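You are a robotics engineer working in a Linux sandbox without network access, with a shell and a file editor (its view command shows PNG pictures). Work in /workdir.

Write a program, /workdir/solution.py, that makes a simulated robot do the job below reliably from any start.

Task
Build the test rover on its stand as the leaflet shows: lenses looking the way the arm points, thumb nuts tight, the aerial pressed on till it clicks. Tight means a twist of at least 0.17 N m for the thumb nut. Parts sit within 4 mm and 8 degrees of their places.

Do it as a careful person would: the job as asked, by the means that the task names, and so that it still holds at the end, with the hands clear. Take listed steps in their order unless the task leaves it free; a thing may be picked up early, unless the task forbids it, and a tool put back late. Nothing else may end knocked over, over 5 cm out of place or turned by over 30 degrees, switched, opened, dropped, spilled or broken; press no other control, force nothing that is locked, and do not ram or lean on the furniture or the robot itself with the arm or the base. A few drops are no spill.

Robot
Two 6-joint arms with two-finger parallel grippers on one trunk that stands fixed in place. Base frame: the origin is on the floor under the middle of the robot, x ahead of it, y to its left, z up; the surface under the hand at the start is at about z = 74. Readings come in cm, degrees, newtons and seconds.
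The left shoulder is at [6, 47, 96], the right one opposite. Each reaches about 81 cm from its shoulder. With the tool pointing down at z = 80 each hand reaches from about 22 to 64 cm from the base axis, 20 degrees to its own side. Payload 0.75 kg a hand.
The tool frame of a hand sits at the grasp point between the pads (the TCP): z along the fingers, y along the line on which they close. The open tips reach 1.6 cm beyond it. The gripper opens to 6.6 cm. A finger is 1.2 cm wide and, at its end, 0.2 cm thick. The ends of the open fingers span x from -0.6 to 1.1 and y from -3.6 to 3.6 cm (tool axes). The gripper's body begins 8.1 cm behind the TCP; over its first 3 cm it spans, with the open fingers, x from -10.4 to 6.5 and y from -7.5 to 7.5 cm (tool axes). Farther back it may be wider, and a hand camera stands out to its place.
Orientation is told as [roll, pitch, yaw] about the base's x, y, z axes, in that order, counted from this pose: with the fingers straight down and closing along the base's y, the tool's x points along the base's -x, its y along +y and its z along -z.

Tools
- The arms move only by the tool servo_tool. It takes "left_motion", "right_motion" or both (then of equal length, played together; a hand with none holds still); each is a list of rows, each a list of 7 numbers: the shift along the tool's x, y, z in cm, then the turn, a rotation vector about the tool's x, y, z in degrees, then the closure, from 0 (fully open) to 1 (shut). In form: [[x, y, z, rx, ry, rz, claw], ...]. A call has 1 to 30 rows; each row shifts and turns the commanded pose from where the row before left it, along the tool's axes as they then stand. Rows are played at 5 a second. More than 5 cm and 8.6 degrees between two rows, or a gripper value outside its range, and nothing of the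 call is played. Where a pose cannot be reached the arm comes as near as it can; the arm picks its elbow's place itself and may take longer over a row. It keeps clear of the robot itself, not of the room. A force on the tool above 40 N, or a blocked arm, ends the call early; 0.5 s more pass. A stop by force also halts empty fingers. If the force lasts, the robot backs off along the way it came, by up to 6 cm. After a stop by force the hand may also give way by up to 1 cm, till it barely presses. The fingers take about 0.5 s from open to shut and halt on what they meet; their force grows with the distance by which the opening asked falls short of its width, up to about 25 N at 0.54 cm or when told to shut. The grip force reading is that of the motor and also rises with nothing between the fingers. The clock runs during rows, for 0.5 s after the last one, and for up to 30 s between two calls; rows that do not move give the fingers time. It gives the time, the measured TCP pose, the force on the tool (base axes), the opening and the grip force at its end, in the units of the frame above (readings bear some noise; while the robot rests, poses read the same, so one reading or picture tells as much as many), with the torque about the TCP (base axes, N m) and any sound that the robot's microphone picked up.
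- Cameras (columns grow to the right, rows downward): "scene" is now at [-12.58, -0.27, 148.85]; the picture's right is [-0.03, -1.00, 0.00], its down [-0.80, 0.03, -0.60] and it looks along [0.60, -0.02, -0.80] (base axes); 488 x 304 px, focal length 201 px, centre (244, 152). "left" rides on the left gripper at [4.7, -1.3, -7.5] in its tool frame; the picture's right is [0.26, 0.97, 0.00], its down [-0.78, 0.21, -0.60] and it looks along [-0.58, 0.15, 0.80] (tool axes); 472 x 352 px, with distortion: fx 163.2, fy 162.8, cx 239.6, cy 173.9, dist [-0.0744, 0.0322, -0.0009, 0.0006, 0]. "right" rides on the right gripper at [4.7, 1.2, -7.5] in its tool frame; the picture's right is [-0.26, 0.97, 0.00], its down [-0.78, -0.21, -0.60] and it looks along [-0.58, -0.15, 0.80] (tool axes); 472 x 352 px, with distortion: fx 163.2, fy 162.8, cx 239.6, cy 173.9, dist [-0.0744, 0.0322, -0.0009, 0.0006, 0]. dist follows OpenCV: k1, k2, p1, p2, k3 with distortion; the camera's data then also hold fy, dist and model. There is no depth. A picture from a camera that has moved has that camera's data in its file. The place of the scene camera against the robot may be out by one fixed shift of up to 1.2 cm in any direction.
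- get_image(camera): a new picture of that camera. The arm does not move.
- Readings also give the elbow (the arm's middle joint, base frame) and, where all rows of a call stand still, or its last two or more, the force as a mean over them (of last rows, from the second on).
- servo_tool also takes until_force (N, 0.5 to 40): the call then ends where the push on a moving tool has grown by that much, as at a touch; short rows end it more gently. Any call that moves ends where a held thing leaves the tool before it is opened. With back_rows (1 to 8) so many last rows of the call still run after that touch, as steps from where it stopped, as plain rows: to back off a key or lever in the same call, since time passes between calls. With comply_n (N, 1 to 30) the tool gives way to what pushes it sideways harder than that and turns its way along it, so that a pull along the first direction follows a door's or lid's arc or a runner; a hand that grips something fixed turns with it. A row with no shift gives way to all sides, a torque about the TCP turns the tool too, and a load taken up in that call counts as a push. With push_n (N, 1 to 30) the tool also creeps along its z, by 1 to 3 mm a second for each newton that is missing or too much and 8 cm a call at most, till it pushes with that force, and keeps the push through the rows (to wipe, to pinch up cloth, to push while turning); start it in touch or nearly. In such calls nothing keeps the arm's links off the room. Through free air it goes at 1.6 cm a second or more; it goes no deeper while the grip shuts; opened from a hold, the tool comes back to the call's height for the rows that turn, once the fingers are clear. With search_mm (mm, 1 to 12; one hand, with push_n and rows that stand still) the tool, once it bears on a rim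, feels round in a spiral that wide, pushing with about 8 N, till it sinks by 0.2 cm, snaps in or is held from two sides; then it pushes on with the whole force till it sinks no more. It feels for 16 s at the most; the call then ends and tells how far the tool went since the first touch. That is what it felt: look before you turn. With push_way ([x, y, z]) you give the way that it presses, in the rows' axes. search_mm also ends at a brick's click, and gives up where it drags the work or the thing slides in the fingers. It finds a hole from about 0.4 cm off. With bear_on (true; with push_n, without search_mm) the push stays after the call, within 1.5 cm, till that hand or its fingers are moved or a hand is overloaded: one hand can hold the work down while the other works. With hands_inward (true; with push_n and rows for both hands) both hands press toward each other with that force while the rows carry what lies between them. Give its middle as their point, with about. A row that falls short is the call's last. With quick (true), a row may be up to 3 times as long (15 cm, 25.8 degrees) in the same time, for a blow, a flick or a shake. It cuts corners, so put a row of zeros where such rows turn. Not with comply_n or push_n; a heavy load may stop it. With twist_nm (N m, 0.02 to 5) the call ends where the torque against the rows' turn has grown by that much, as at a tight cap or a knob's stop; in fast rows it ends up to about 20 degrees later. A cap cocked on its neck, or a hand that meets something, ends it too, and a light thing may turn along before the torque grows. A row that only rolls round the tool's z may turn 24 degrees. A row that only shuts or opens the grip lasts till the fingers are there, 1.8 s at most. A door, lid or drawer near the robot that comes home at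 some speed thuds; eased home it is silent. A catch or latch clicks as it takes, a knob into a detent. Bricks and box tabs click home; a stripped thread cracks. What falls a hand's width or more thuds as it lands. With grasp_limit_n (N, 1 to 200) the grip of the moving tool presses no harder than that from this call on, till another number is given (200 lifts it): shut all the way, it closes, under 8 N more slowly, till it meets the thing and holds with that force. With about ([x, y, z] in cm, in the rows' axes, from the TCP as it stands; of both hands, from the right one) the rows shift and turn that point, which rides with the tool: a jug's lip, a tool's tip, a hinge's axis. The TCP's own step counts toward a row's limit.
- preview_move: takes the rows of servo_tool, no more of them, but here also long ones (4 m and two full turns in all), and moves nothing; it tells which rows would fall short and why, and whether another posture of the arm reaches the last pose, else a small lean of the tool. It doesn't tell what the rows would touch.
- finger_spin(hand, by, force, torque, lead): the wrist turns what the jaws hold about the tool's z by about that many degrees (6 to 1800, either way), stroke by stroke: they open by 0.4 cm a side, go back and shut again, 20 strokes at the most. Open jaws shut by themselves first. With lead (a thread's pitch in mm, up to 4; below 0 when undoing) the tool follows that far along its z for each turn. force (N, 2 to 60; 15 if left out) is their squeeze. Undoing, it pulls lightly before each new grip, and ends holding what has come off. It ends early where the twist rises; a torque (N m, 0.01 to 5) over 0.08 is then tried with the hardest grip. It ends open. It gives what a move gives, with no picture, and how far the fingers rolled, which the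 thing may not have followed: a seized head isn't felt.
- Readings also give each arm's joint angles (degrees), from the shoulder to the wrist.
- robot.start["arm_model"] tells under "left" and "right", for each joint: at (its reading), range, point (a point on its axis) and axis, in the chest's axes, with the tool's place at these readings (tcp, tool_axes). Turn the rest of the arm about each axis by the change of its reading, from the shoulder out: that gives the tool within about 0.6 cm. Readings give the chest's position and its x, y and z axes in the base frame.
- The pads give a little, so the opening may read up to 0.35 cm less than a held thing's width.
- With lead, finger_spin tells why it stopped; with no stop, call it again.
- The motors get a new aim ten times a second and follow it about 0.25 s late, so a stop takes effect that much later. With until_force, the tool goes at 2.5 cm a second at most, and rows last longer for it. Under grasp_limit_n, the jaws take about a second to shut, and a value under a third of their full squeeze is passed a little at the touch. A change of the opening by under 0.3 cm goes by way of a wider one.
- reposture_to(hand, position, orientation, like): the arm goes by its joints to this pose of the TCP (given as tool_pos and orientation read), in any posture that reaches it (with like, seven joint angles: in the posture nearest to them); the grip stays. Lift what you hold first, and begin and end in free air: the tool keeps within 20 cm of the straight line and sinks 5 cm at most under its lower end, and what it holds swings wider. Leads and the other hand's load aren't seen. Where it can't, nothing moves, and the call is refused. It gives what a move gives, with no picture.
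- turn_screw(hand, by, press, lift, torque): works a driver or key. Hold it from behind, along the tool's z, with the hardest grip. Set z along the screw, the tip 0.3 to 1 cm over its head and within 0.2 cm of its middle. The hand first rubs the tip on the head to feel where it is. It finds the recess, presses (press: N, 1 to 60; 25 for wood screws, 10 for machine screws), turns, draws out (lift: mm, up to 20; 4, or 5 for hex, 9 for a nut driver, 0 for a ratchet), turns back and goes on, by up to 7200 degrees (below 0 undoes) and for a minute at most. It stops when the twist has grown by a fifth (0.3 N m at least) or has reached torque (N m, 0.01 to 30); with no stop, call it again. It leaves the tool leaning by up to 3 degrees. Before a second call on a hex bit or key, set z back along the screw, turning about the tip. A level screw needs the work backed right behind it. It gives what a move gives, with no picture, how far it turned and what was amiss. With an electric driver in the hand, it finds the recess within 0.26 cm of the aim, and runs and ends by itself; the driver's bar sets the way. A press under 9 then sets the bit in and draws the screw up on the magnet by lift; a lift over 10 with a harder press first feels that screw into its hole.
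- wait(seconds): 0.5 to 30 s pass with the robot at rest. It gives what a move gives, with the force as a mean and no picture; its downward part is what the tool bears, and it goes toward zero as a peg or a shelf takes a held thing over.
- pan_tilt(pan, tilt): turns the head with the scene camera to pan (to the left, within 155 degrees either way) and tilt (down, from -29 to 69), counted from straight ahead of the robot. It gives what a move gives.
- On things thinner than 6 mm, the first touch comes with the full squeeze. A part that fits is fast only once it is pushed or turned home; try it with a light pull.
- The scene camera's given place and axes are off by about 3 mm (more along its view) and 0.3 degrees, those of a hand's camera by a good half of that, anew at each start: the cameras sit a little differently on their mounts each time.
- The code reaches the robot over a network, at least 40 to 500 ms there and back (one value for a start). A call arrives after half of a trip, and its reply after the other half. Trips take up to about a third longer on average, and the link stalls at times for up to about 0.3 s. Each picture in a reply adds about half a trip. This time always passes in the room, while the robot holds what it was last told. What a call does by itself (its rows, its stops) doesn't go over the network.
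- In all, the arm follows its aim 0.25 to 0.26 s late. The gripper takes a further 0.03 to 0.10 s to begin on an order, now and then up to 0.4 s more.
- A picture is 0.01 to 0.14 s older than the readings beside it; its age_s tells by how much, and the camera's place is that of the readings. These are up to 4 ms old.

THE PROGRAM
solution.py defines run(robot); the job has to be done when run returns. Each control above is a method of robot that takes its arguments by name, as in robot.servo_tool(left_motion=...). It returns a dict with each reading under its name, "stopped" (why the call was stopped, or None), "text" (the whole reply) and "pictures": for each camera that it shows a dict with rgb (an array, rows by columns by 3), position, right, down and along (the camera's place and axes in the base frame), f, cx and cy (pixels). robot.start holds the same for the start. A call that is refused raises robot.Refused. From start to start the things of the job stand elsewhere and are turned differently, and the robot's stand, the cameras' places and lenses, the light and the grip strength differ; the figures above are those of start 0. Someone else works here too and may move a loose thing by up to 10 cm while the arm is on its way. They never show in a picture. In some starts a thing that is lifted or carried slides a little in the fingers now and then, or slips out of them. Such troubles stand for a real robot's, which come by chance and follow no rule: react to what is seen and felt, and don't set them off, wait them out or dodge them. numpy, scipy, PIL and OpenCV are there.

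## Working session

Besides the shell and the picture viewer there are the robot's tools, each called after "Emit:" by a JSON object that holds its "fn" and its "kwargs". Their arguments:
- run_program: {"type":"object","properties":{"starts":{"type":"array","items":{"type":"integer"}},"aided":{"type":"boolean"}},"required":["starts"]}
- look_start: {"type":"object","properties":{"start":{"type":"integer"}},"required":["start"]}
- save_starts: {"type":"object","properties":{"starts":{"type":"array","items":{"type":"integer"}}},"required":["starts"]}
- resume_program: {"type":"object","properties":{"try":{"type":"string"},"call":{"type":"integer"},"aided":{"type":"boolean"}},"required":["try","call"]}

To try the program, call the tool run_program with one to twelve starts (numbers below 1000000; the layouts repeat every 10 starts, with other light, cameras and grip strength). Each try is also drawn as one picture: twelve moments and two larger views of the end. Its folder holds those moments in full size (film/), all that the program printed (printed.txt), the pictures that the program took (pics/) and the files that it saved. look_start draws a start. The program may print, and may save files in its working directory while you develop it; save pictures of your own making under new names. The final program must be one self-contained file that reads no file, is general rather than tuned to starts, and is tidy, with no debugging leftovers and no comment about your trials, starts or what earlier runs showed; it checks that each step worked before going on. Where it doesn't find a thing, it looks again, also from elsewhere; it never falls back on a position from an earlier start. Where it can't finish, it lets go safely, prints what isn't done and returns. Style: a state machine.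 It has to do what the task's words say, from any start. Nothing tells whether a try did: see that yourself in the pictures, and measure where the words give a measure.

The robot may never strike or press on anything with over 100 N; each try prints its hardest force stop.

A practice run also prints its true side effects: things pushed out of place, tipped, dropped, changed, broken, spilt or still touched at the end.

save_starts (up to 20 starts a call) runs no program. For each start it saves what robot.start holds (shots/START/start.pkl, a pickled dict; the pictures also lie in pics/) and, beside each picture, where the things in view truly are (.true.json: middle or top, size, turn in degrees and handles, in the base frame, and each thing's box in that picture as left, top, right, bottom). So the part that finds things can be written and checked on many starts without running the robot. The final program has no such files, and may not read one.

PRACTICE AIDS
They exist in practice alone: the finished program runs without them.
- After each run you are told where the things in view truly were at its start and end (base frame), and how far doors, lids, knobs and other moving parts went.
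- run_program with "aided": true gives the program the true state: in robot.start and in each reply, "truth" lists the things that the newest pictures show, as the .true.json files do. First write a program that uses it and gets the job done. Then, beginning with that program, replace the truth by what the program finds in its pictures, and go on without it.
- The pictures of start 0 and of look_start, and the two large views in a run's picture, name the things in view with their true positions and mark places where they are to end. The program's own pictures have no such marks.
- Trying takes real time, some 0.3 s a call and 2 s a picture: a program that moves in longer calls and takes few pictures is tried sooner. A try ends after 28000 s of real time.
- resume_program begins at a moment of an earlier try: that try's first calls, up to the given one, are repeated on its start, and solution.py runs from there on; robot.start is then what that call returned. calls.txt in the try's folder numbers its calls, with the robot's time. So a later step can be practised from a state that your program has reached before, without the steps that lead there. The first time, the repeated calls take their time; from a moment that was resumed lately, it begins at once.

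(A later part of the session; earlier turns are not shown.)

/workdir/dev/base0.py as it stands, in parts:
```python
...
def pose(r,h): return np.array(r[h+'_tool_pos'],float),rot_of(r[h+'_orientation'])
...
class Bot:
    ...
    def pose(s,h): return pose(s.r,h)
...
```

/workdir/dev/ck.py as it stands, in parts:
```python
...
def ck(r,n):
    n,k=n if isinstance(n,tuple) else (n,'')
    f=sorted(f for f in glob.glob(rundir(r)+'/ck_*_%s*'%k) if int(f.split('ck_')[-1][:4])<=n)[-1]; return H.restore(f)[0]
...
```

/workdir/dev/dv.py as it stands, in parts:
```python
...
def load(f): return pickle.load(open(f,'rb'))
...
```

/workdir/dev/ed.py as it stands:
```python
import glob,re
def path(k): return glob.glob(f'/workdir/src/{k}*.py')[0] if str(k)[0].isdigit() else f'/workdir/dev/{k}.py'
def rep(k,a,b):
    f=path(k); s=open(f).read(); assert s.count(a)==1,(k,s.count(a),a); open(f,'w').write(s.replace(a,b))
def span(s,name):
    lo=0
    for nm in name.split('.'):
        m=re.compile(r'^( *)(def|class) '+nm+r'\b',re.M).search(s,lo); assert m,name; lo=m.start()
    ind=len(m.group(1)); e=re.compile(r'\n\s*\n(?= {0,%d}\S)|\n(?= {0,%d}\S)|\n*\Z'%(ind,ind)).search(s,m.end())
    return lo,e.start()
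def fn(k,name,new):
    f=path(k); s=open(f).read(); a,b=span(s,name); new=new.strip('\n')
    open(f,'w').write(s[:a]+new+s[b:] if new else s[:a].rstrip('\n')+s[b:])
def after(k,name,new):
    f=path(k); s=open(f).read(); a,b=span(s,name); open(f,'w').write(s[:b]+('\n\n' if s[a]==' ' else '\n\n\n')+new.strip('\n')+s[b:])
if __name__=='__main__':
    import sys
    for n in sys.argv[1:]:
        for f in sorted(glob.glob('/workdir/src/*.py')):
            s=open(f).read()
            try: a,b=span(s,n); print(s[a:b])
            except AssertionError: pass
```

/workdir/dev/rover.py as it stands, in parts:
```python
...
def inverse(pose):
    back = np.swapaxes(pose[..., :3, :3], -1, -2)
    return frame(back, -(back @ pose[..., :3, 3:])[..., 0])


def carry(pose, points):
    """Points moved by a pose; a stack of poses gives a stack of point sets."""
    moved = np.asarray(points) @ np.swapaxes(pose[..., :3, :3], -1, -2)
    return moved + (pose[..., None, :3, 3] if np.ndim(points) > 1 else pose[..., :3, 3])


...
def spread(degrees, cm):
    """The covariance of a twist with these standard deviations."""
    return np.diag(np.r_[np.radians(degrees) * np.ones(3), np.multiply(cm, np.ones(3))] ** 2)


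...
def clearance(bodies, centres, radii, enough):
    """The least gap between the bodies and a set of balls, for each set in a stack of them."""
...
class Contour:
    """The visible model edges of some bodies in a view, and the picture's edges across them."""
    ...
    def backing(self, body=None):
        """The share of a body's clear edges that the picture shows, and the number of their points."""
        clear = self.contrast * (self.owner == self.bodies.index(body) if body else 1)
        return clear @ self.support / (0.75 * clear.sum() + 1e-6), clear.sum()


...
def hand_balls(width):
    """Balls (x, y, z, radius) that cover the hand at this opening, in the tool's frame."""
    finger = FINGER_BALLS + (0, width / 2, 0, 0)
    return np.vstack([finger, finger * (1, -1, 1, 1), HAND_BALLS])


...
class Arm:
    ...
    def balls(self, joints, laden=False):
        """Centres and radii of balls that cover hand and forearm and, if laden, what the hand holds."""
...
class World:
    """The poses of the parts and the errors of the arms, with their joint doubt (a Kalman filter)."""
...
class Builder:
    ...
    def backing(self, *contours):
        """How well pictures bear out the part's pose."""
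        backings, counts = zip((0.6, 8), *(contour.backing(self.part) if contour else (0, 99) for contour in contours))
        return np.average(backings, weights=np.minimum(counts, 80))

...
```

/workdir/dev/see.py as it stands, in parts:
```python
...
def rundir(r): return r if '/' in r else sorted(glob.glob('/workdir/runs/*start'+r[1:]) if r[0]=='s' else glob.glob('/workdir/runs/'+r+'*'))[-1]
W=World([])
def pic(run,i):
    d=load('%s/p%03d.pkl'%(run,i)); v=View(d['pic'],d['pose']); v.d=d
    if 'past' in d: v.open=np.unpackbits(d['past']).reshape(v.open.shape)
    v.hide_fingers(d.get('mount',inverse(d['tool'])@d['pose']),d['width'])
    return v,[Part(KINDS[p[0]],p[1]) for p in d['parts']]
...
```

View /workdir/tmp/a.png

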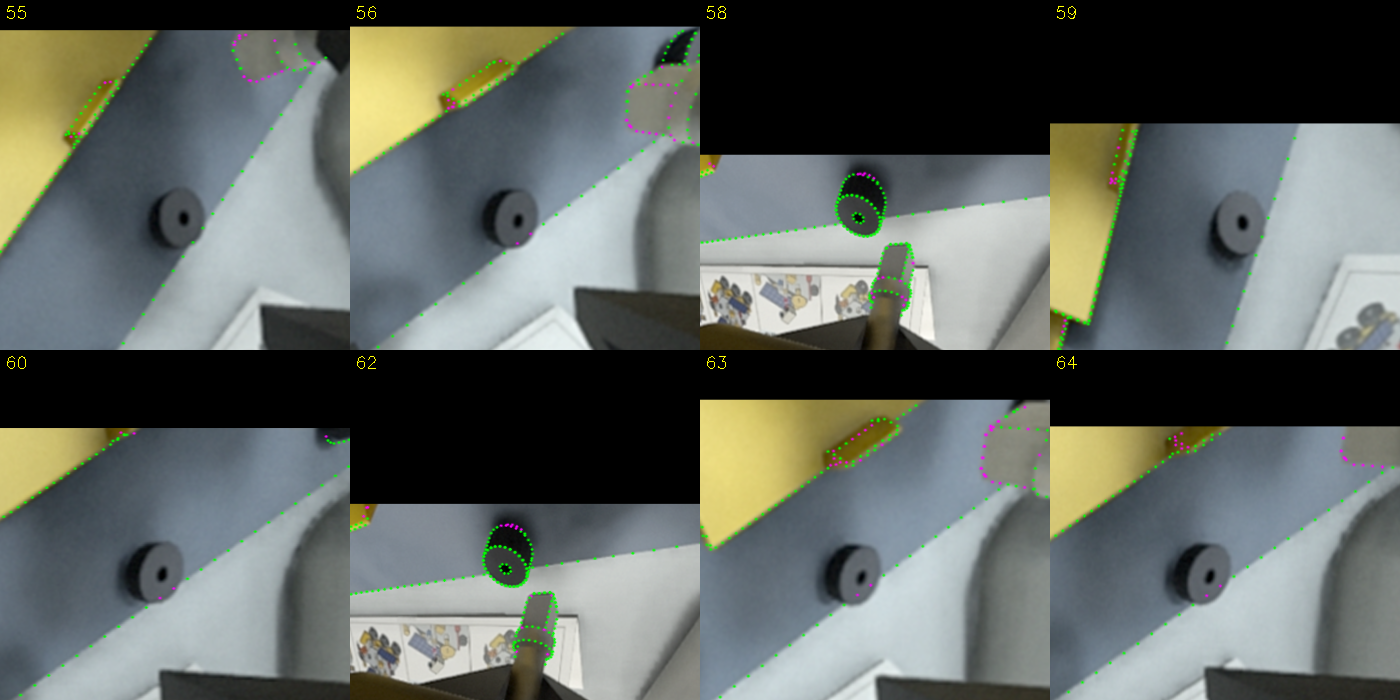

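```bash
cd /workdir/dev; ./py ed.py Fit Contour Body | cut -c1-170; cat > t4.py <<'E'
from see import *
run=rundir(sys.argv[1])
for i in range(int(sys.argv[2]),int(sys.argv[3]),int(sys.argv[4])):
    v,parts=pic(run,i); W=World([]); st,rk=W.fixed[1:3]
    c=Contour(v,W.fixed,parts,1,6); n=np.bincount(c.owner,minlength=4)
    if n[1]<15 or n[0]+n[3]<40: continue
    f=Fit([v,st,rk],block_diag(spread(1,.6),spread((.1,.1,2),(.6,.6,.03)),spread((.1,.1,1),(.3,.3,.03)))); c=f.run(c)
    print(i,v.d['n'],v.d['side'],n,'%.2f'%c.backing()[0],'stand %.2f'%c.backing(st)[0],np.round([np.degrees(f.twists[8]),*f.twists[9:11]],2),'rack',np.round([np.degrees(f.twists[14]),*f.twists[15:17]],2))
E
./py t4.py 036_start106 50 275 5
```

```text
class Fit:
    """Moves views and bodies, within their joint doubt, till model edges lie on the pictures' edges."""

    def __init__(self, things, doubt):
        self.slots = {thing: slice(6 * n, 6 * n + 6) for n, thing in enumerate(things)}
        self.starts = {thing: (thing.pose, thing.centre) for thing in things}
        self.doubt, self.stiffness, self.twists = doubt, np.linalg.inv(doubt), np.zeros(len(doubt))

    def move(self, change):
        self.twists = self.twists + change
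        for thing, (pose, centre) in self.starts.items():
            thing.pose = screw(self.twists[self.slots[thing]], centre) @ pose

    def undo(self):
        for thing, (pose, _) in self.starts.items():
            thing.pose = pose

    def rows(self, contour):
        """How far each edge point moves across its edge with each twist, and how far it has moved."""
        points, moved, pull = contour.gearing()
        rows = np.zeros((len(points), len(self.twists)))
        movers = [(body, contour.owner == n, 1) for n, body in enumerate(contour.bodies)]
        for thing, own, sign in movers + [(contour.view, slice(None), -1)]:
            if thing in self.slots:
                lever = np.cross(points[own] - thing.centre, pull[own])
                rows[own, self.slots[thing]] = sign * np.hstack([lever, pull[own]])
        return rows, moved

    def scatter(self, rows):
        """The doubt of each edge point, in pixels."""
        return np.sqrt(((rows @ self.doubt) * rows).sum(1))

    def search(self, contour, thing):
        """Tries many poses of one thing, in rounds that close in on the best of them."""
        (rows, moved), slot = self.rows(contour), self.slots[thing]
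        if len(rows) < 8:
            return
        follow = self.doubt[:, slot] @ np.linalg.inv(np.linalg.cholesky(self.doubt[slot, slot])).T
        rows = np.float32(rows @ follow)
        width, tries = np.median(norm(rows, axis=1)), RANDOM.normal(size=(1500, 6))
        for blur in np.maximum(width * np.array([0.4, 0.3, 0.2, 0.15]), 1.2):
            bell = np.exp(-0.5 * (np.subtract.outer(contour.steps, contour.steps) / blur) ** 2)
            merit = np.log(0.2 + np.minimum(contour.strength @ bell, 1)) * contour.worth[:, None]
            steps = np.float32(2 * tries) @ rows.T + np.float32(2 * (moved - contour.steps[0]) + 0.5)
            steps = np.clip(steps, 0, len(bell) - 1).astype(np.int32) + len(bell) * np.arange(len(rows))
            scores = np.float32(merit).take(steps).sum(1) - 0.5 * (tries ** 2).sum(1)
            best = tries[np.argsort(-scores)[:20]]
            tries = np.vstack([best, RANDOM.multivariate_normal(best[:5].mean(0), np.cov(best.T), 400)])
        self.move(follow @ best[:3].mean(0))
        self.doubt = self.doubt - follow @ follow.T * (1 - min(1.5 / width, 1) ** 2)

    def settle(self, contours, shares, finest):
        """Takes a step for each share of the points' doubt, by which their edges are blurred."""
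        scatters = [self.scatter(self.rows(contour)[0]) for contour in contours]
        for share in shares:
            matrix, vector = self.stiffness.copy(), -self.stiffness @ self.twists
            for contour, scatter in zip(contours, scatters):
                rows, moved = self.rows(contour)
                blur = np.hypot(finest, share * np.minimum(scatter, 6))
                errors, weights = contour.match(moved, blur)
                weighted = rows.T * (weights / (0.7 * blur) ** 2)
                matrix += weighted @ rows
                vector += weighted @ errors
            self.doubt = np.linalg.inv(matrix)
            self.move(1.2 * self.doubt @ vector)

    def run(self, first):
        """Fits a view and its bodies from coarse to fine; gives the last contour."""
        view, bodies, (rows, _) = first.view, first.bodies, self.rows(first)
        for thing in self.slots:
            own = slice(None) if thing is view else first.owner == bodies.index(thing)
            width = np.median(np.r_[0, self.scatter(rows[own])])
            if width > 3:
                reach = int(min(2.5 * width, 30))
                self.search(Contour(view, bodies if thing is view else [thing], bodies, reach, 6), thing)
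        self.settle([Contour(view, bodies, (), 7, 5)], (1, 0.7, 0.5, 0.3), 1)
        contour = Contour(view, bodies, (), 3)
        self.settle([contour], (2, 1, 0), 0.7)
        return contour
class Contour:
    """The visible model edges of some bodies in a view, and the picture's edges across them."""

    def __init__(self, view, bodies, scenery, reach, spacing=3):
        parts = []
        for n, body in enumerate(bodies):
            points, tangents, lines = body.shape.outline(carry(inverse(body.pose), view.centre))
            parts.append((np.full(len(lines), n), points, carry(body.pose, points),
                          tangents @ body.pose[:3, :3].T, lines + 4096 * n + 2048))
        owner, local, points, tangents, lines = (np.concatenate(p) for p in zip(*parts))
        pixels, depth = view.project(points)
        keep = np.flatnonzero((depth > 1) & view.shows(points, pixels[:, None])[:, 0])
        along = view.project(points[keep] + 0.01 * tangents[keep])[0] - pixels[keep]
        across = unit(along[:, ::-1] * (1, -1))
        cell = np.where(abs(along[:, 0]) > abs(along[:, 1]), pixels[keep, 0] // spacing,
                        pixels[keep, 1] // spacing + 500) + 1000 * (along.sum(1) > 0)
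        first = np.unique(lines[keep] * 2000 + cell, return_index=True)[1]
        keep, across = keep[first], across[first]
        scene = Scene(list(bodies) + [b for b in scenery if b not in bodies], view.centre)
        sight = points[keep] - view.centre
        seen = scene.cast(unit(sight))[0] > norm(sight, axis=1) - 0.06
        keep, across = keep[seen], across[seen]
        self.view, self.bodies, self.across = view, bodies, across
        self.owner, self.local, self.pixels = owner[keep], local[keep], pixels[keep]
        self.lines = np.unique(lines[keep], return_inverse=True)[1]
        self.paints = []
        for beside in (self.pixels - across, self.pixels + across):
            depth, solid = scene.cast(view.rays(beside))
            finger = sum(view.pick(covered, beside) == 2 for covered in view.fingers.values())
            self.paints.append(np.where(finger * (depth > norm(sight[seen], axis=1) + 1), BLACK, scene.paint[solid]))
        self.dev = [np.concatenate([b.dev[k] for b in bodies])[keep] for k in (0, 1)] if hasattr(bodies[0], "dev") else None  # DEV
        self.steps = np.arange(-reach, reach + 0.1, 0.5)
        self.contrast, self.places = np.zeros(0), self.steps
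        self.strength = self._strengths(points[keep]) if len(keep) else np.zeros((0, len(self.steps)))
        self.worth = (0.4 + 0.6 * self.contrast) / (1 + np.bincount(self.lines)[self.lines] / 12)

    def _strengths(self, points):
        """How well each step across each edge looks like the edge that is expected there."""
        steps = np.r_[self.steps[0] - 0.5, self.steps, self.steps[-1] + 0.5]
        spots = (self.pixels[:, None] + steps[:, None] * self.across[:, None]).astype(np.float32)
        aside = (self.across[:, None, ::-1] * (1, -1)).astype(np.float32)
        profile = sum(cv2.remap(self.view.tones, spots + k * aside, None, cv2.INTER_CUBIC)
                      for k in (-1, 0, 1)) / 3
        change = profile[:, 2:] - profile[:, :-2]
        size = norm(change, axis=2)
        expected = PAINT_TONES[self.paints[1]] - PAINT_TONES[self.paints[0]]
        expected[(self.paints[0] == UNKNOWN) | (self.paints[1] == UNKNOWN)] = 0
        self.contrast = np.minimum(norm(expected, axis=1) / 0.2, 1)
        agreement = np.einsum("nsk,nk->ns", change, unit(expected)) / (size + 1e-6)
        trust = 1 - self.contrast[:, None] * (1 - np.clip(agreement + 0.3, 0.02, 1))
        before, after = np.roll(size, 1, 1), np.roll(size, -1, 1)
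        peak = (size > before) & (size >= after) & self.view.shows(points, spots[:, 1:-1])
        peak[:, [0, -1]] = False
        bend = np.minimum(before + after - 2 * size, -1e-6)
        self.places = self.steps + np.where(peak, 0.25 * (before - after) / bend, 0)
        return peak * trust * size ** 2 / (size ** 2 + 0.025 ** 2)

    def gearing(self):
        """The edge points, the pixels that they have moved across, and those they move for a cm."""
        poses = np.array([b.pose for b in self.bodies])[self.owner]
        points = np.einsum("nij,nj->ni", poses[:, :3, :3], self.local) + poses[:, :3, 3]
        pixels, depth = self.view.project(points)
        slant = ((pixels - self.view.middle) * self.across).sum(1)
        pull = np.c_[self.across * self.view.focal, -slant] / np.maximum(depth, 1)[:, None]
        return points, ((pixels - self.pixels) * self.across).sum(1), pull @ self.view.pose[:3, :3].T

    def match(self, moved, blur):
        """The errors of the edge points in pixels, and their weights."""
        errors = self.places - moved[:, None]
        votes = self.strength * np.exp(-0.5 * (errors / np.reshape(blur, (-1, 1))) ** 2)
        total = votes.sum(1)
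        self.support = total / (total + 0.3)
        return (votes * errors).sum(1) / (total + 1e-9), self.support * self.worth

    def backing(self, body=None):
        """The share of a body's clear edges that the picture shows, and the number of their points."""
        clear = self.contrast * (self.owner == self.bodies.index(body) if body else 1)
        return clear @ self.support / (0.75 * clear.sum() + 1e-6), clear.sum()
class Body:
    """A shape at a pose in the bench's frame."""

    def __init__(self, name, shape, pose):
        self.name, self.shape, self.pose = name, shape, pose

    @property
    def centre(self):
        return carry(self.pose, self.shape.middle)
50 163 left [ 38 110   0  54] 0.84 stand 0.83 [ 0.01  0.08 -0.16] rack [0. 0. 0.]
70 233 left [46 32  0  0] 0.88 stand 0.82 [-0.1   0.2   0.24] rack [0. 0. 0.]
85 288 left [ 25 152   0 102] 0.85 stand 0.89 [ 0.12  0.03 -0.03] rack [0. 0. 0.]
90 308 left [25 78  0 53] 0.81 stand 0.72 [ 0.04 -0.09  0.1 ] rack [0. 0. 0.]
105 365 right [49 62 70  0] 0.78 stand 0.99 [-0.59 -0.02 -0.18] rack [-0.93  0.21 -0.35]
170 595 left [ 59 129   7  40] 0.61 stand 0.48 [ 0.54  0.05 -0.08] rack [0.02 0.05 0.05]
175 611 right [31 77 48 20] 0.59 stand 0.56 [ 0.29 -0.18  0.05] rack [ 0.56 -0.11  0.04]
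190 660 right [27 97 22 96] 0.60 stand 0.51 [ 0.   -0.26 -0.09] rack [0.13 0.17 0.25]
200 696 left [ 80  58 216  21] 0.68 stand 0.43 [-3.51 -0.5   0.23] rack [ 0.36 -0.03  0.14]
205 713 right [ 40  38 113  63] 0.66 stand 0.37 [ 2.43 -0.17 -0.05] rack [-0.15  0.04  0.14]
210 735 left [41 99  0 40] 0.41 stand 0.34 [ 0.01  0.15 -0.47] rack [0. 0. 0.]
```

```bash
cd /workdir/dev; ./lg 036s106 380 993 150 | grep " look " | awk '{print $1,$3,substr($4,1,1),$5,$7,$8}' | awk '$4<0.72 || $6>0.3' | tr '\n' ';'; ./py see.py 036_start106 170 200 210 261 S=1.5 n=2
```

```text
938 261 r .80 1.6 .91;941 262 r .78 1.4 .41;943 263 r .76 .7 .37;945 264 r .76 .9 .43;947 265 r .84 .3 .33;949 266 r .70 .5 .09;963 270 r .84 1.3 .36;967 271 l .78 .6 .60;980 274 l .68 .4 .33;983 275 l .69 .1 .04;992 276 l .70 .2 .15;
```

View /workdir/tmp/a.png

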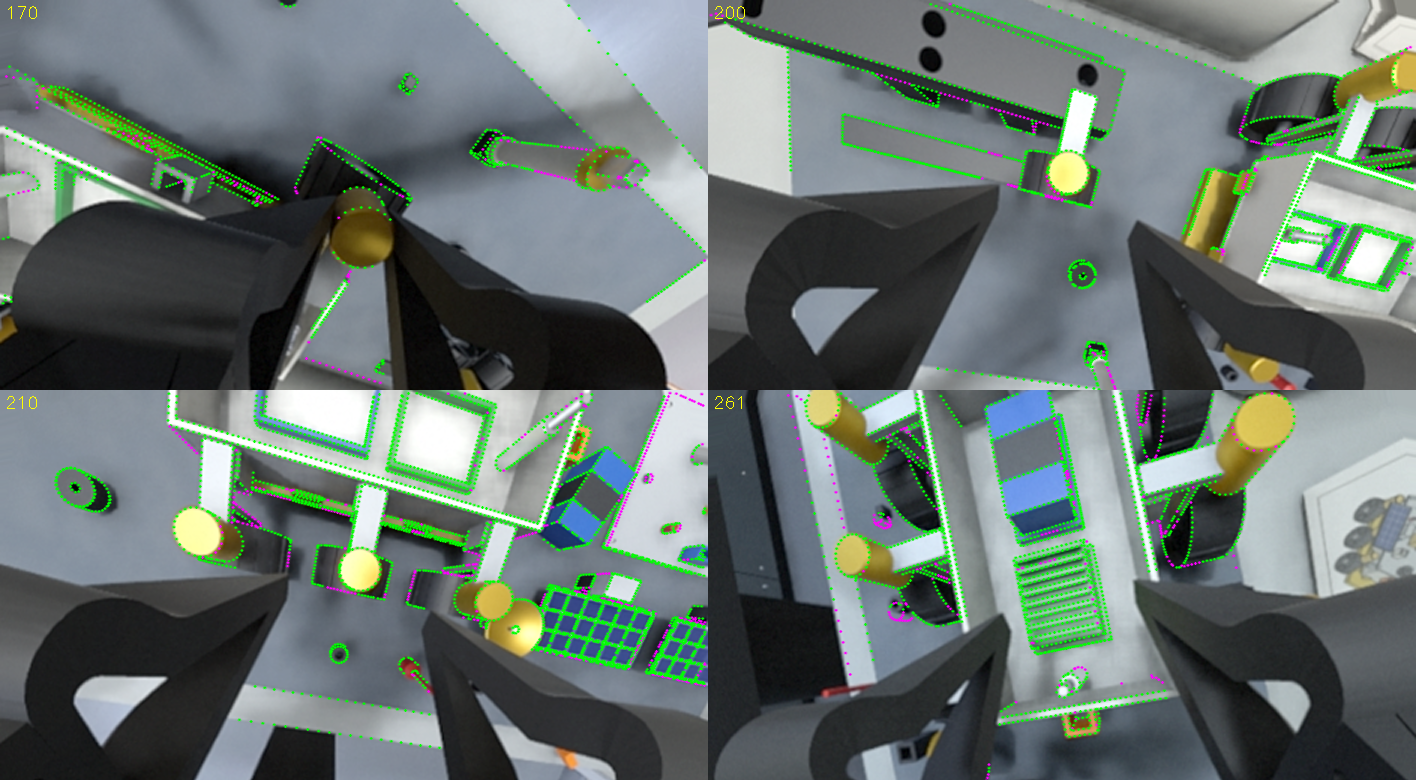

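```bash
cd /workdir/dev; cat > t4.py <<'E'
from see import *
run=rundir('036_start106')
for i in (229,231,233,235,239,243,247,251,255,259,261):
    v,parts=pic(run,i); t=v.d['tool']; c=[p for p in parts if p.kind is COMPUTER][0]; ch=[p for p in parts if p.kind is CHASSIS][0]
    hb=hand_balls(v.d['width']); g=[clearance([p for p in parts if p is not c],carry(t,b[None,:3]),b[3:],2) for b in hb]; k=np.argmin(g)
    print(i,'tilt %.1f'%np.degrees(np.arccos(-t[2,2])),'grip',(inverse(c.pose)@t)[:3,3].round(2),'gap %.2f'%g[k],hb[k].round(1),carry(inverse(ch.pose)@t,hb[k,:3]).round(2),'comp',(inverse(ch.pose)@c.pose)[:3,3].round(2),'ch',ch.pose[:3,3].round(2), ch.pose[2,:2].round(3))
E
./py t4.py; ./py ed.py computer_model chassis_model; ./py see.py 036_start106 231 232 235 236 259 260 261 263 c=6 N=350
```

```text
229 tilt 37.5 grip [-0.35  0.04  1.97] gap 2.00 [-0.3  2.2  1.5  0.2] [ 47.13 -17.75  -1.39] comp [ 47.18 -19.92  -1.95] ch [-0.49 -0.47  4.53] [ 0.01 -0.  ]
231 tilt 23.1 grip [-0.36  0.05  1.93] gap 1.51 [-0.7 -2.8 -1.5  0.7] [ 5.41 -2.79  5.64] comp [ 3.8  -0.01  2.63] ch [-0.48 -0.48  4.53] [ 0. -0.]
233 tilt 23.9 grip [-0.36  0.06  1.93] gap 0.37 [-0.3 -2.2  1.5  0.2] [ 3.52 -2.1   1.65] comp [3.5  0.16 1.27] ch [-0.48 -0.47  4.52] [-0. -0.]
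235 tilt 23.7 grip [-0.36  0.1   1.93] gap -0.11 [-0.3 -2.2  1.5  0.2] [ 3.74 -2.22  1.17] comp [3.71 0.08 0.77] ch [-0.49 -0.45  4.52] [-0. -0.]
239 tilt 23.8 grip [-0.36  0.09  1.91] gap -0.12 [-0.3 -2.2  1.5  0.2] [ 3.72 -2.21  1.17] comp [3.74 0.12 0.75] ch [-0.35 -0.36  4.52] [-0. -0.]
243 tilt 26.3 grip [-0.28  0.09  1.9 ] gap -0.10 [-0.3 -2.2  1.5  0.2] [ 3.55 -2.18  1.18] comp [3.7  0.13 0.75] ch [-0.32 -0.32  4.51] [-0. -0.]
247 tilt 27.3 grip [-0.25  0.05  1.92] gap -0.11 [-0.3 -2.2  1.5  0.2] [ 3.51 -2.21  1.17] comp [3.72 0.05 0.71] ch [-0.33 -0.29  4.52] [-0. -0.]
251 tilt 29.9 grip [-0.2   0.01  1.92] gap -0.10 [-0.3 -2.2  1.5  0.2] [ 3.4  -2.18  1.18] comp [3.73 0.07 0.69] ch [-0.26 -0.28  4.52] [-0. -0.]
255 tilt 31.9 grip [-0.19  0.    1.92] gap -0.10 [-0.3 -2.2  1.5  0.2] [ 3.32 -2.19  1.19] comp [3.73 0.05 0.68] ch [-0.27 -0.18  4.55] [-0. -0.]
259 tilt 35.8 grip [-0.13 -0.01  1.89] gap -0.10 [-0.3 -2.2  1.5  0.2] [ 3.19 -2.16  1.18] comp [3.69 0.09 0.66] ch [-0.21 -0.26  4.54] [-0. -0.]
261 tilt 35.6 grip [-2.61 -0.69  6.43] gap 1.47 [-0.3  2.9  1.5  0.2] [5.67 3.75 5.83] comp [3.9  0.02 0.76] ch [-0.56 -1.12  4.54] [ 0.01 -0.02]
def computer_model():
    solids = box(GREEN, 2.58, 2.08, (0, 2.31))
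    for fin in range(-7, 8, 2):
        solids += at(fin * 0.31, 0, box(GREEN, 0.13, 1.9, (2, 2.94)))
    return solids
def chassis_model():
    rim, floor = 4.47, 0.42
    solids = walls(WHITE, 10, 5, 0.34, (0.1, rim)) + box(WHITE, 9.8, 4.8, (0, floor))
    solids += at(-4, 0, walls(BLUE, 3.45, 2.15, 0.3, (floor, 1.12)))
    solids += at(3.8, 0, walls(GREEN, 2.95, 2.45, 0.3, (floor, 1.12)))
    solids += at(10.53, 0, walls(ORANGE, 0.82, 0.83, 0.3, (1.8, 3.87)))
    for side in SIDES:
        solids += at(side * 8.6, 0, rod(METAL, 0.49, (floor, 4.44)) + rod(METAL, 0.28, (4, 6.27)))
        for place in (-7.8, 0, 7.8):
            solids += at(place, side * 5.53, walls(METAL, 0.83, 0.83, 0.31, (1.8, 3.87)))
    return solids
```

View /workdir/tmp/a.png

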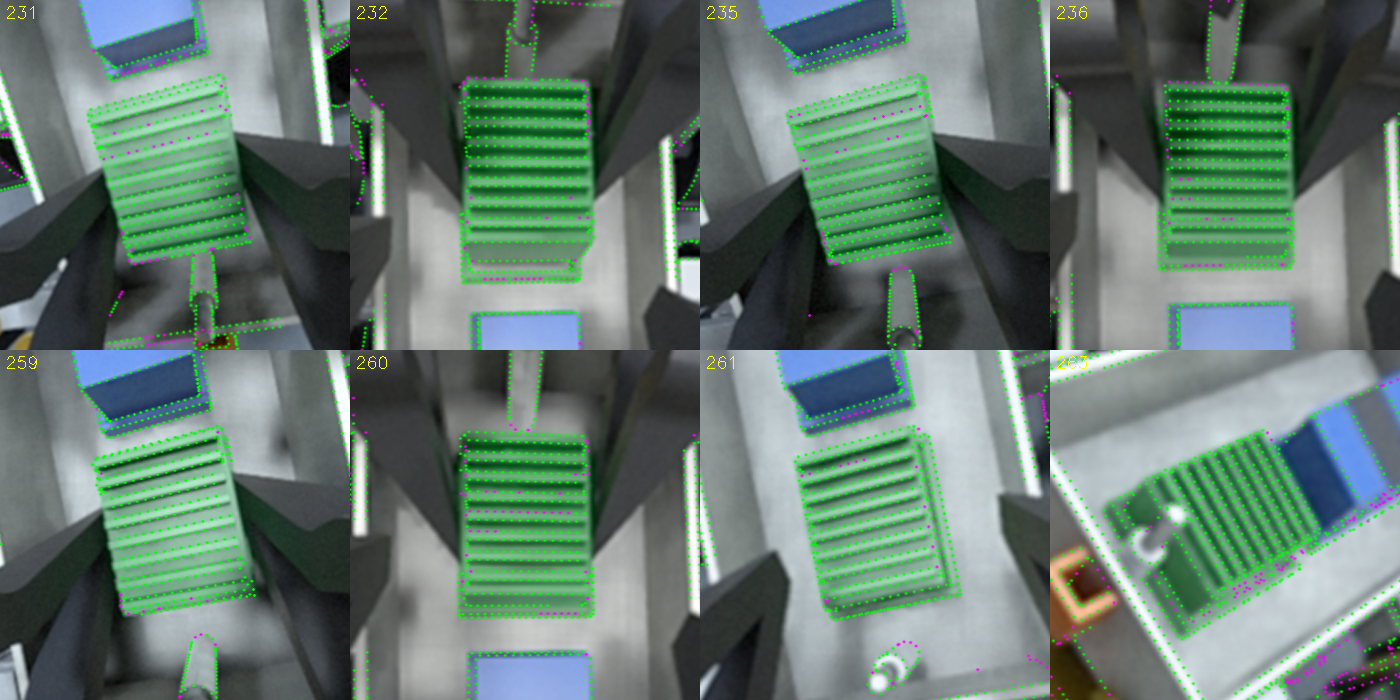

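```bash
cd /workdir/dev; ./l2 036s105 661 700 "PLAN|CHOOSE|wiggle" | cut -c1-130;  ./l2 036s105 985 1009 "PLAN|CHOOSE|wiggle" | cut -c1-130; cat > t4.py <<'E'
from ck import *
b=ck('036_start105',1005); w=b.world; a,o=w.arms
c,r=a.balls(a.joints); d,s=o.balls(o.joints); D=cdist(c,d)-r[:,None]-s
for k in np.argsort(D.ravel())[:400:40]:
    i,j=np.unravel_index(k,D.shape); print('%.1f'%D[i,j],carry(inverse(a.tool),c[i]).round(1),carry(inverse(o.tool),d[j]).round(1))
print(a.joints,o.joints)
E
./py t4.py
```

```text
661 look 190 left .81 c.0 .03 .74/79 m[-.1 -1.7 1.2 .05 -.04 -.05] 
661 SEATED? wheel leg [-.1 -2. .7 -.02 .03 .13]
661 INSPECT wheel leg (-7.8, -5.53)
662 travel left [-34 23 81 6 52 145] dq [-.2 -.11 .31 .34 -.21 -.34]
664 look 191 left .77 c.1 .07
665 travel left [-54 48 48 39 86 129] dq [-.12 -.43 .58 -.08 -.14 -.28]
666 look 192 left .78 c.1 .09
666 admit wheel leg [.9 32. 5.3] .84 up 1.00
666 route 4.8 (0.1s) [('left', 2.15, 'SEAT', 'tilt 38')]
666 PICK wheel leg (-7.8, -5.53)
668 travel left [-37 22 99 28 25 134] dq [-.05 .24 -.1 .08 -.16 .38]
669 look 193 left .83 c.3 .13 .86/112 m[.1 -.2 -.1 .04 -.05 -.04] 
671 approach l err [-.2 -0. .2 -0. -.05 -.05]
672 look 194 left .82 c.1 .07 .85/121 m[-.2 .2 -.2 -.02 0. .01] 
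675 approach l err [0. .1 -.3 0. -.02 -.09]
678 look 195 left .83 c.1 .07 .86/66 m[-1.7 .2 -.8 -.13 -.16 -.03] 
678 route 7.5 (0.1s) [('left', 2.08, 'SEAT', 'tilt 37')]
678 FIT wheel leg (-7.8, -5.53)
679 travel left [-62 67 15 27 73 130] dq [.08 -.23 5.99 -.02 -.21 .03]
680 look 196 left .85 c.3 .22 .76/59 m[-2. -.6 1.1 -.05 .04 -.14] 
682 approach l err [6.6 3.8 .2 -1.15 2.15 -3.19]
682 TROUBLE something is in the way in ['fit', 'lower', 'approach']
682 RECOVER wheel leg (-7.8, -5.53)
684 look 197 left .85 c.1 .07 .81/67 m[-.1 -1. -.2 .15 -.07 -.1] 
684 route 7.1 (0.2s) [('left', 2.08, 'REST', 'tilt 35'), ('left', 2.15, 'SEAT', 'tilt 45')]
684 SET_DOWN wheel leg (-7.8, -5.53)
685 travel left [-44 39 67 24 46 138] dq [.09 .57 -.36 .06 .27 -.18]
686 look 198 left .85 c.1 .07 .82/70 m[1.1 .2 -.7 -.02 .03 -.02] 
689 approach l err [0. -.1 .1 .02 -.01 -.01]
690 travel right [36 52 53 48 37 58] dq [.15 -.36 -.21 -.49 -.04 .77]
691 look 199 left .80 c.1 .05 .84/69 m[.5 0. .1 -.01 .04 .04] 
692 look 200 right .82 c.1 .10 .67/83 m[1.3 1. -.4 -.1 .12 .1] 
696 sink l to 0,0 : (353) -19,-14,267 -12,-18,213 -7,13,171 -4,8,139 lag .00/0.30 [.1 -.1 -0.]
697 look 201 left .80 c.2 .06 .81/68 m[-.9 -1. .4 .13 -.12 -.03] 
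698 look 202 right .84 c.2 .03 .80/69 m[.7 .9 -.4 -.09 .07 .05] 
986 travel right [33 46 58 -37 89 -65] dq [.14 -.15 .16 .01 .24 .1]
987 look 296 right .91 c.1 .04 .94/65 m[.4 .3 .1 .04 .06 .08] 
989 approach r err [-.3 .2 .1 -.1 -.11 -.28]
990 travel left [-63 46 59 55 22 49] dq [-.11 -.28 .18 -.11 -.32 .68]
992 look 297 right .91 c.1 .03 .94/64 m[-.5 -.1 -.3 -0. 0. -.04] 
993 look 298 left .75 c.2 .12 .72/4 m[.1 -.1 -0. .02 .01 .02] 
1000 sink r to 0,0 : (298) 11,5,286 14,10,251 0,9,217 5,-4,192 9,6,167 10,5,149 9,6,120 lag .12/0.69 [.1 -.6 -.1]
1001 look 299 right .92 c.1 .06 .93/63 m[.2 .1 .2 -.01 -.04 -.03] 
1002 look 300 left .75 c.1 .02 .68/4 m[.1 -.1 -0. .01 -0. .03] 
1004 REFUSED [33.1 48.69 61.65 -37.15 82.78 -60.96] it found no way there; nothing moved
1005 TEXT ['right hand out of reach, approached as far as the arm can: row 1 (row 1: the arm would meet the other arm; short by .3
1005 TROUBLE the arm fell short in ['fit', 'lower', 'push_home', 'sink', 'step', 'aim_at', 'send', 'call']
1005 RECOVER coring arm (10.53, 0)
1007 look 301 right .91 c.2 .03 .89/71 m[.1 .2 0. -.01 -0. -.01] 
1008 look 302 left .74 c.1 .04 .71/8 m[-.1 -.1 .1 -0. .01 .02] 
1008 route 1.3 (0.1s) [('right', 1.65, 'SEAT', 'tilt 37')]
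1008 FIT coring arm (10.53, 0)
1009 END cpu 186
1.5 [0.8 3.5 1.1] [  2.2   4.4 -20.6]
3.5 [ 0.2  3.8 -0.7] [  4.4   8.9 -21.2]
4.4 [ 0.2  4.  -1.5] [ -0.  -0. -20.]
5.7 [0.9 3.6 0.6] [ -0.   -0.  -13.5]
6.6 [-0.7  4.  -1.5] [  6.6  13.3 -21.8]
7.1 [ 1.4 -4.2 -2.5] [ -8.3   1.  -11.8]
7.5 [-0.3  3.5  1.1] [ -0.5   2.7 -10.6]
7.9 [-0.3 -3.5  1.1] [ -0.   -0.  -13.5]
8.3 [ 0.2 -3.5  1.1] [  2.2   4.4 -20.6]
8.7 [0.2 3.4 1.5] [ -8.3  -1.  -11.8]
[-62.91  46.23  58.5   54.45  21.76  49.51] [ 33.02  49.01  61.39 -37.16  83.12 -61.34]
```

```bash
cd /workdir/dev; cat > t4.py <<'E'
from ck import *
L=load(rundir('036_start105')+'/moves.pkl')
for m in L:
    if 678<=m['n']<=684: print(m['n'],m['by'],m['q0'].round(1),m['aims'][-1].round(1),m['q'].round(1),m['F'])
import glob
Q=[]
for f in glob.glob('/workdir/runs/03[3-6]*/moves.pkl'):
    for m in load(f):
        e=m['q']-m['aims'][-1]
        if abs(e).max()>3.2: print(f[14:26],m['n'],m['by'],m['aims'][-1].round(0),e.round(1))
E
./py t4.py
```

```text
679 trace [-35.5  27.2  89.4  20.9  28.5 143.4] [-61.6  65.8  17.9  27.1  73.  130.1] [-61.7  66.5  20.6  26.7  73.  130.4] [-5.4, 9.3, -1.7]
681 aim [-61.6  66.1  21.5  26.8  72.3 130.1] [-62.   69.   10.1  26.7  74.9 132.7] [-61.7  68.1  21.2  26.7  74.1 132. ] [-1.4, 4.1, 2.7]
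682 aim [-61.7  68.1  21.2  26.7  74.1 132. ] [-62.1  71.5   9.   26.7  75.2 133. ] [-61.8  68.3  20.   26.3  75.3 132.5] [-12.4, 23.1, 5.8]
683 trace [-61.8  68.3  20.   26.3  75.3 132.5] [-64.2  57.1  29.8  27.4  75.8 129.8] [-63.9  59.3  31.2  27.1  75.3 129.7] [4.7, -7.8, -3.2]
035_start16/ 75 trace [ 30.  48.  71.  87.  33. 125.] [ -30.6  -73.7   29.   -86.7   67.5 -116.4]
036_start104 755 trace [ -11.   52.   51.   -6.   76. -101.] [ 0.   4.7  1.7 -0.2 -3.6  0.7]
036_start100 298 trace [-32.  63.  27.  17.  62. 141.] [4.  1.  1.4 1.3 0.9 0.7]
036_start100 299 trace [-27.  64.  10.  16.  78. 148.] [-0.2  0.5  9.7  0.  -0.6 -0.5]
036_start100 360 trace [ 24.  32.  82.  26.  59. -85.] [ 36.3  30.1 -54.5 -15.9   7.6  48.5]
033_start105 119 trace [-21.  35.  56. -25.  75. 144.] [-16.8   6.3  -1.5  29.6   4.7  -9.6]
033_start105 123 trace [-18.  27.  70.  -6.  58. 145.] [-5.2  3.4 -1.  10.8  0.9 -1.6]
033_start105 125 trace [-41.  18.  86.  -1.  70. 142.] [ 7.4  6.5 -7.5  5.7 -5.7 -2. ]
033_start105 137 trace [  0. -26.  99.  -0. 100. 131.] [-7.9  3.4  1.5  5.  -2.8 -2.2]
033_start105 143 trace [-39.  41.  49. -16.  81. 144.] [-11.4   0.1   0.9  20.7   0.4 -14.1]
033_start105 155 trace [-38.  49.  48.  25.  42. 141.] [-0.2  5.8  2.1 -0.7 -0.2 -0.7]
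033_start105 157 trace [ -68.   14.  109.   82.   28. -123.] [ 30.1  40.7 -57.4 -56.3  11.8 254.8]
033_start105 158 trace [-38.  49.  47.  23.  46. 136.] [-0.1  5.4  1.6 -0.6  0.7  0. ]
033_start105 161 trace [ -69.   13.  111.   89.   29. -136.] [ 30.6  40.8 -60.3 -64.2  15.7 262.7]
033_start105 162 trace [-39.  49.  46.  22.  50. 131.] [-0.   5.1  1.2 -1.5  1.1  0.4]
033_start105 168 trace [ -35.   50.   89. -114.  100.  143.] [ -3.9 -17.  -48.9 119.1 -35.6  -6.9]
033_start105 180 aim_at [-21.  44.  54.   1.  66. 159.] [-1.7  0.3  1.1  3.8 -0.5 -3.3]
033_start105 180 aim [-21.  44.  54.   1.  66. 159.] [-1.7  0.3  1.1  3.8 -0.5 -3.3]
033_start105 182 aim_at [-22.  45.  55.   1.  65. 158.] [-1.6  0.3  1.1  3.3 -0.3 -2.8]
033_start105 182 aim [-22.  45.  55.   1.  65. 158.] [-1.6  0.3  1.1  3.3 -0.3 -2.8]
033_start105 184 aim [-22.  45.  56.   1.  63. 158.] [-1.6  0.5  0.6  3.3  0.  -2.4]
033_start105 185 aim_at [-21.  46.  55.  -0.  63. 159.] [-2.3  0.1  1.7  4.8 -0.8 -3.5]
033_start105 185 aim [-21.  46.  55.  -0.  63. 159.] [-2.3  0.1  1.7  4.8 -0.8 -3.5]
033_start105 208 trace [-17.  27.  68.  -8.  65. 145.] [-6.6  4.6 -2.2 12.2  2.3 -0.9]
033_start105 215 trace [-28.  27. 101. -38.  23.  51.] [-17.2   8.5 -27.   43.   32.5  31. ]
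033_start105 224 trace [-32.  32.  84.  -9.  44.  21.] [-6.9  1.5 -7.2 13.3  8.3 13.8]
033_start105 238 trace [-57.  40.  69.  18.  26. 153.] [  17.6  -26.    23.9  -54.    13.1 -158.1]
033_start105 241 trace [-57.  41.  68.  17.  26. 154.] [  17.   -26.1   22.9  -49.3   12.4 -158.7]
033_start105 244 trace [-57.  40.  68.  17.  25. 153.] [  15.9  -26.1   19.7  -46.8   12.7 -158.4]
035_start105 70 trace [ 79.  45.  64. -56.  77. -88.] [-43.7  -2.4 -18.9  68.8  13.1 -58.2]
035_start101 48 trace [38. 61. 42. 41. 82. -2.] [-38.7 -86.4  58.5 -41.   18.3   8.6]
033_start104 217 trace [-64.  17. 102.  43.  21. 130.] [  26.1    0.4   -2.3  -60.3    0.  -134.3]
033_start104 220 trace [-64.  15. 104.  45.  18. 129.] [  24.5   -0.2   -5.   -55.3    3.  -133.2]
033_start104 223 trace [-64.  16. 104.  40.  17. 137.] [  22.4   -2.4   -5.9  -45.8    4.2 -140.9]
033_start104 226 trace [-64.  16. 104.  39.  16. 138.] [  21.3   -4.8   -6.5  -42.9    3.9 -143.3]
033_start104 229 trace [-35.  39.  75. -56.  75.  61.] [ -7.1 -29.8  20.6  51.1 -52.8 -66.1]
033_start104 232 trace [-35.  39.  75. -56.  75.  62.] [ -7.3 -30.4  19.7  50.7 -52.8 -66. ]
033_start104 235 trace [-35.  39.  75. -55.  74.  62.] [ -7.5 -29.5  15.9  50.6 -49.3 -66.9]
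033_start104 238 trace [-35.  38.  76. -55.  74.  62.] [ -7.3 -28.8  13.8  50.3 -47.6 -66.7]
033_start104 241 trace [-35.  39.  75. -55.  74.  62.] [ -7.6 -29.1  12.6  51.  -47.  -66.9]
033_start104 244 trace [-35.  39.  75. -55.  74.  61.] [ -7.6 -28.8  10.5  50.1 -45.5 -66. ]
036_start106 180 trace [-45.  79.  10.   9.  44. -20.] [ 0.2 -8.9 10.5 -0.1 -0.1  0.3]
036_start106 181 trace [-44.  66.  10.   7.  56. -16.] [-0.3  3.9  5.1  0.2  2.8 -0.3]
036_start106 194 trace [-47.  79.  10.  12.  44. -22.] [ 0.1 -7.5 10.6 -0.  -0.5  0.1]
036_start106 195 trace [-46.  67.  10.   9.  55. -18.] [-0.2 -0.  12.5  0.2 -1.3 -0.7]
036_start106 208 trace [-47.  79.  10.  13.  43. -22.] [ 0.3 -8.6 11.   0.1 -0.9 -0.1]
036_start106 209 trace [-46.  67.  10.   9.  55. -18.] [-0.4  2.1  9.1  0.2  0.3 -0.4]
036_start106 223 trace [-47.  79.  10.  12.  44. -21.] [ 0.2 -8.5 11.8  0.2 -1.3  0. ]
036_start106 224 trace [-46.  65.  14.   9.  53. -17.] [-0.4  2.3  5.2  0.1  0.3 -0.4]
036_start106 237 trace [-47.  79.  10.  12.  44. -21.] [ 0.3 -7.9 10.2 -0.4 -0.3  0.6]
036_start106 238 trace [-46.  67.  10.   9.  55. -16.] [-0.3  3.   5.5 -0.1  2.6  0. ]
036_start106 251 trace [-47.  79.  10.  13.  44. -21.] [ 0.2 -8.4 10.5  0.3 -0.6 -0.4]
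036_start106 252 trace [-46.  67.  10.  10.  55. -17.] [-0.3  2.6  8.   0.1  0.9 -0.6]
036_start106 265 trace [-47.  79.  10.  12.  44. -21.] [ 0.2 -8.4 11.7  0.  -1.3 -0.1]
036_start106 266 trace [-46.  64.  14.  10.  53. -16.] [-0.2  0.7  6.7  0.1 -1.  -0.4]
036_start106 280 trace [-47.  79.  10.  13.  44. -21.] [ 0.2 -8.3 10.8  0.3 -0.6 -0.3]
036_start106 281 trace [-46.  67.  10.  10.  55. -16.] [-0.3  0.3 10.7  0.4 -0.5 -0.7]
036_start106 993 trace [-55.  31.  66. -10.  83. -49.] [-20.5   0.4  21.4  44.  -23.5  45.5]
036_start105 681 aim [-62.  69.  10.  27.  75. 133.] [ 0.3 -0.9 11.1  0.  -0.8 -0.8]
036_start105 682 aim [-62.  71.   9.  27.  75. 133.] [ 0.4 -3.2 11.  -0.4  0.  -0.5]
036_start105 1009 trace [  0. -26. 100.  -0. 100.  49.] [-63.   72.1 -41.2  55.4 -78.8   0. ]
033_start100 170 trace [ -70.   40.   99.   79.   51. -148.] [  1.4 -10.7 -17.3 -32.5  23.5 152.6]
033_start100 194 trace [-32.  42.  84. -93.  82. 125.] [ -1.4  -1.8 -29.2  97.9 -25.8   5.7]
033_start100 197 trace [-32.  43.  83. -92.  83. 124.] [ -1.6  -5.7 -27.6  96.8 -27.4   6.1]
033_start100 200 trace [-32.  44.  82. -95.  85. 126.] [ -1.8  -9.9 -27.7  99.1 -29.2   2.3]
033_start100 203 trace [-32.  44.  83. -95.  85. 128.] [ -1.8 -12.6 -28.1  99.9 -29.1  -0.4]
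033_start100 254 trace [-33.  48.  77. -79.  93.  47.] [ -3.7  -3.3 -27.   83.4 -40.8  72.8]
033_start100 257 trace [-34.  47.  78. -77.  91.  49.] [ -3.9  -9.8 -27.2  81.8 -39.   68.4]
033_start100 260 trace [-33.  47.  79. -77.  90.  48.] [ -4.2 -12.3 -27.4  81.8 -37.4  65.4]
033_start100 263 trace [-33.  47.  79. -77.  90.  48.] [ -4.4 -14.9 -26.9  81.5 -37.   62.5]
033_start100 296 trace [-28.  27.  81. -31.  60. 144.] [-20.    6.3 -14.2  36.2  11.8 -18.6]
033_start100 302 trace [-11.  39.  44. -16.  81. 150.] [-11.9   4.9   1.   21.4   0.8  -4.9]
033_start100 320 trace [-39.  22. 106. -98.  31. 101.] [ 11.3  16.1 -50.7 102.4  26.4  40.5]
033_start100 323 trace [ -39.   20.  106. -100.   30.  103.] [ 11.6  17.5 -50.5 104.   27.1  37. ]
033_start100 326 trace [ -39.   20.  106. -101.   31.  105.] [ 10.1  16.9 -48.  105.7  24.6  32.4]
033_start100 329 trace [ -39.   20.  106. -102.   31.  108.] [  8.7  16.5 -46.  106.9  22.3  26.4]
035_start106 21 trace [ -8.  40.  44.  20. 106.   8.] [-0.   0.6  3.4 -0.2 -1.3  0. ]
035_start106 68 trace [ -0. -26. 100.  -0. 100.  26.] [ 37.   90.7 -71.6   8.6 -38.5   0. ]
033_start106 81 trace [-46.  80.  10.  16.  44. -21.] [ 0.2 -8.8 11.   0.1 -0.6 -0.5]
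033_start106 82 trace [-45.  67.  10.  13.  55. -16.] [-0.3  1.7  8.3  0.2  1.1 -0.2]
033_start106 93 trace [-48.  79.  10.  17.  45. -23.] [ 0.2 -8.2 11.2  0.6 -1.2 -0.6]
033_start106 94 trace [-47.  64.  15.  14.  54. -18.] [-0.3  1.2  6.9 -0.  -1.2 -0.6]
033_start106 106 trace [-48.  79.  10.  16.  45. -22.] [ 0.2 -8.7 10.7  0.3 -0.8 -0.2]
033_start106 107 trace [-47.  67.  10.  13.  56. -16.] [-0.3 -0.8 13.2  0.1 -1.4 -0.8]
033_start106 119 trace [-47.  79.  10.  16.  45. -22.] [ 0.2 -8.2 10.2  0.1 -0.4 -0.4]
033_start106 120 trace [-46.  67.  10.  12.  56. -17.] [-0.3  0.7 10.6  0.1 -0.9 -0.5]
033_start106 132 trace [-48.  79.  10.  15.  45. -21.] [ 0.2 -8.3 11.3  0.2 -0.9 -0.3]
033_start106 133 trace [-46.  64.  14.  13.  54. -17.] [-0.3  1.1  7.5  0.2 -1.  -0.5]
033_start106 139 aim_at [-47.  64.  20.  13.  53. -17.] [ 0.   1.1  3.7  0.2 -1.6 -0.2]
033_start106 139 aim [-47.  64.  20.  13.  53. -17.] [ 0.   1.1  3.7  0.2 -1.6 -0.2]
033_start106 145 trace [-47.  79.  10.  15.  44. -21.] [ 0.2 -9.1 11.1  0.4 -0.4 -0.5]
033_start106 146 trace [-46.  67.  10.  12.  56. -16.] [-0.3  0.4 11.4  0.1 -1.1 -0.7]
033_start106 159 trace [-47.  79.  10.  15.  45. -21.] [ 0.3 -8.6 13.3  0.4 -2.1 -0.3]
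033_start106 166 aim_at [-47.  62.  21.  13.  50. -17.] [-0.   0.4  4.9  0.5 -2.2 -0.7]
033_start106 166 aim [-47.  62.  21.  13.  50. -17.] [-0.   0.4  4.9  0.5 -2.2 -0.7]
033_start106 172 trace [-48.  79.  10.  15.  44. -21.] [ 0.2 -7.9 10.1  0.1 -0.5  0.1]
033_start106 173 trace [-46.  67.  10.  11.  55. -16.] [-0.3 -1.5 14.3  0.4 -2.5 -0.9]
033_start106 179 aim_at [-47.  65.  23.  12.  53. -17.] [ 0.   1.1  3.3  0.  -1.2 -0.1]
033_start106 179 aim [-47.  65.  23.  12.  53. -17.] [ 0.   1.1  3.3  0.  -1.2 -0.1]
033_start106 184 trace [37. 56. 46. 60. 84. -9.] [ 0.  -0.7  3.5 -0.6 -0.9 -0.6]
033_start106 203 trace [   3.   -6.  127.  -35.   36. -131.] [-40.6  20.5 -30.9  39.8  30.3  -3.7]
033_start106 205 trace [-31.  51.  48. -10.  59. -41.] [ -6.2 -30.6  40.5  14.8   5.5 -79.3]
033_start106 207 trace [-43.  55.  48.   2.  37.   1.] [-0.2 -0.3  2.3  2.2  0.8 -5.8]
033_start106 342 trace [-39.  47.  55.   4.  79.  59.] [ 0.   3.2  1.9  0.1 -0.7 -0.3]
033_start106 412 trace [   0.  -26.  100.    0.  100. -134.] [ 1.1  2.6  0.3 -4.9 -0.6  1.3]
033_start106 419 trace [-23.  50.  62. -78.  58.  11.] [  2.5  -6.7   4.1   8.7   4.3 -15.8]
033_start106 468 trace [-56.  63.  18.   6.  98. 137.] [-0.1 -0.6  4.6 -0.3 -1.3 -0.4]
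033_start106 561 trace [-44.  54.  39.  28.  59. 125.] [ 14.3 -21.3  39.8  -3.3 -17.5  11.9]
```

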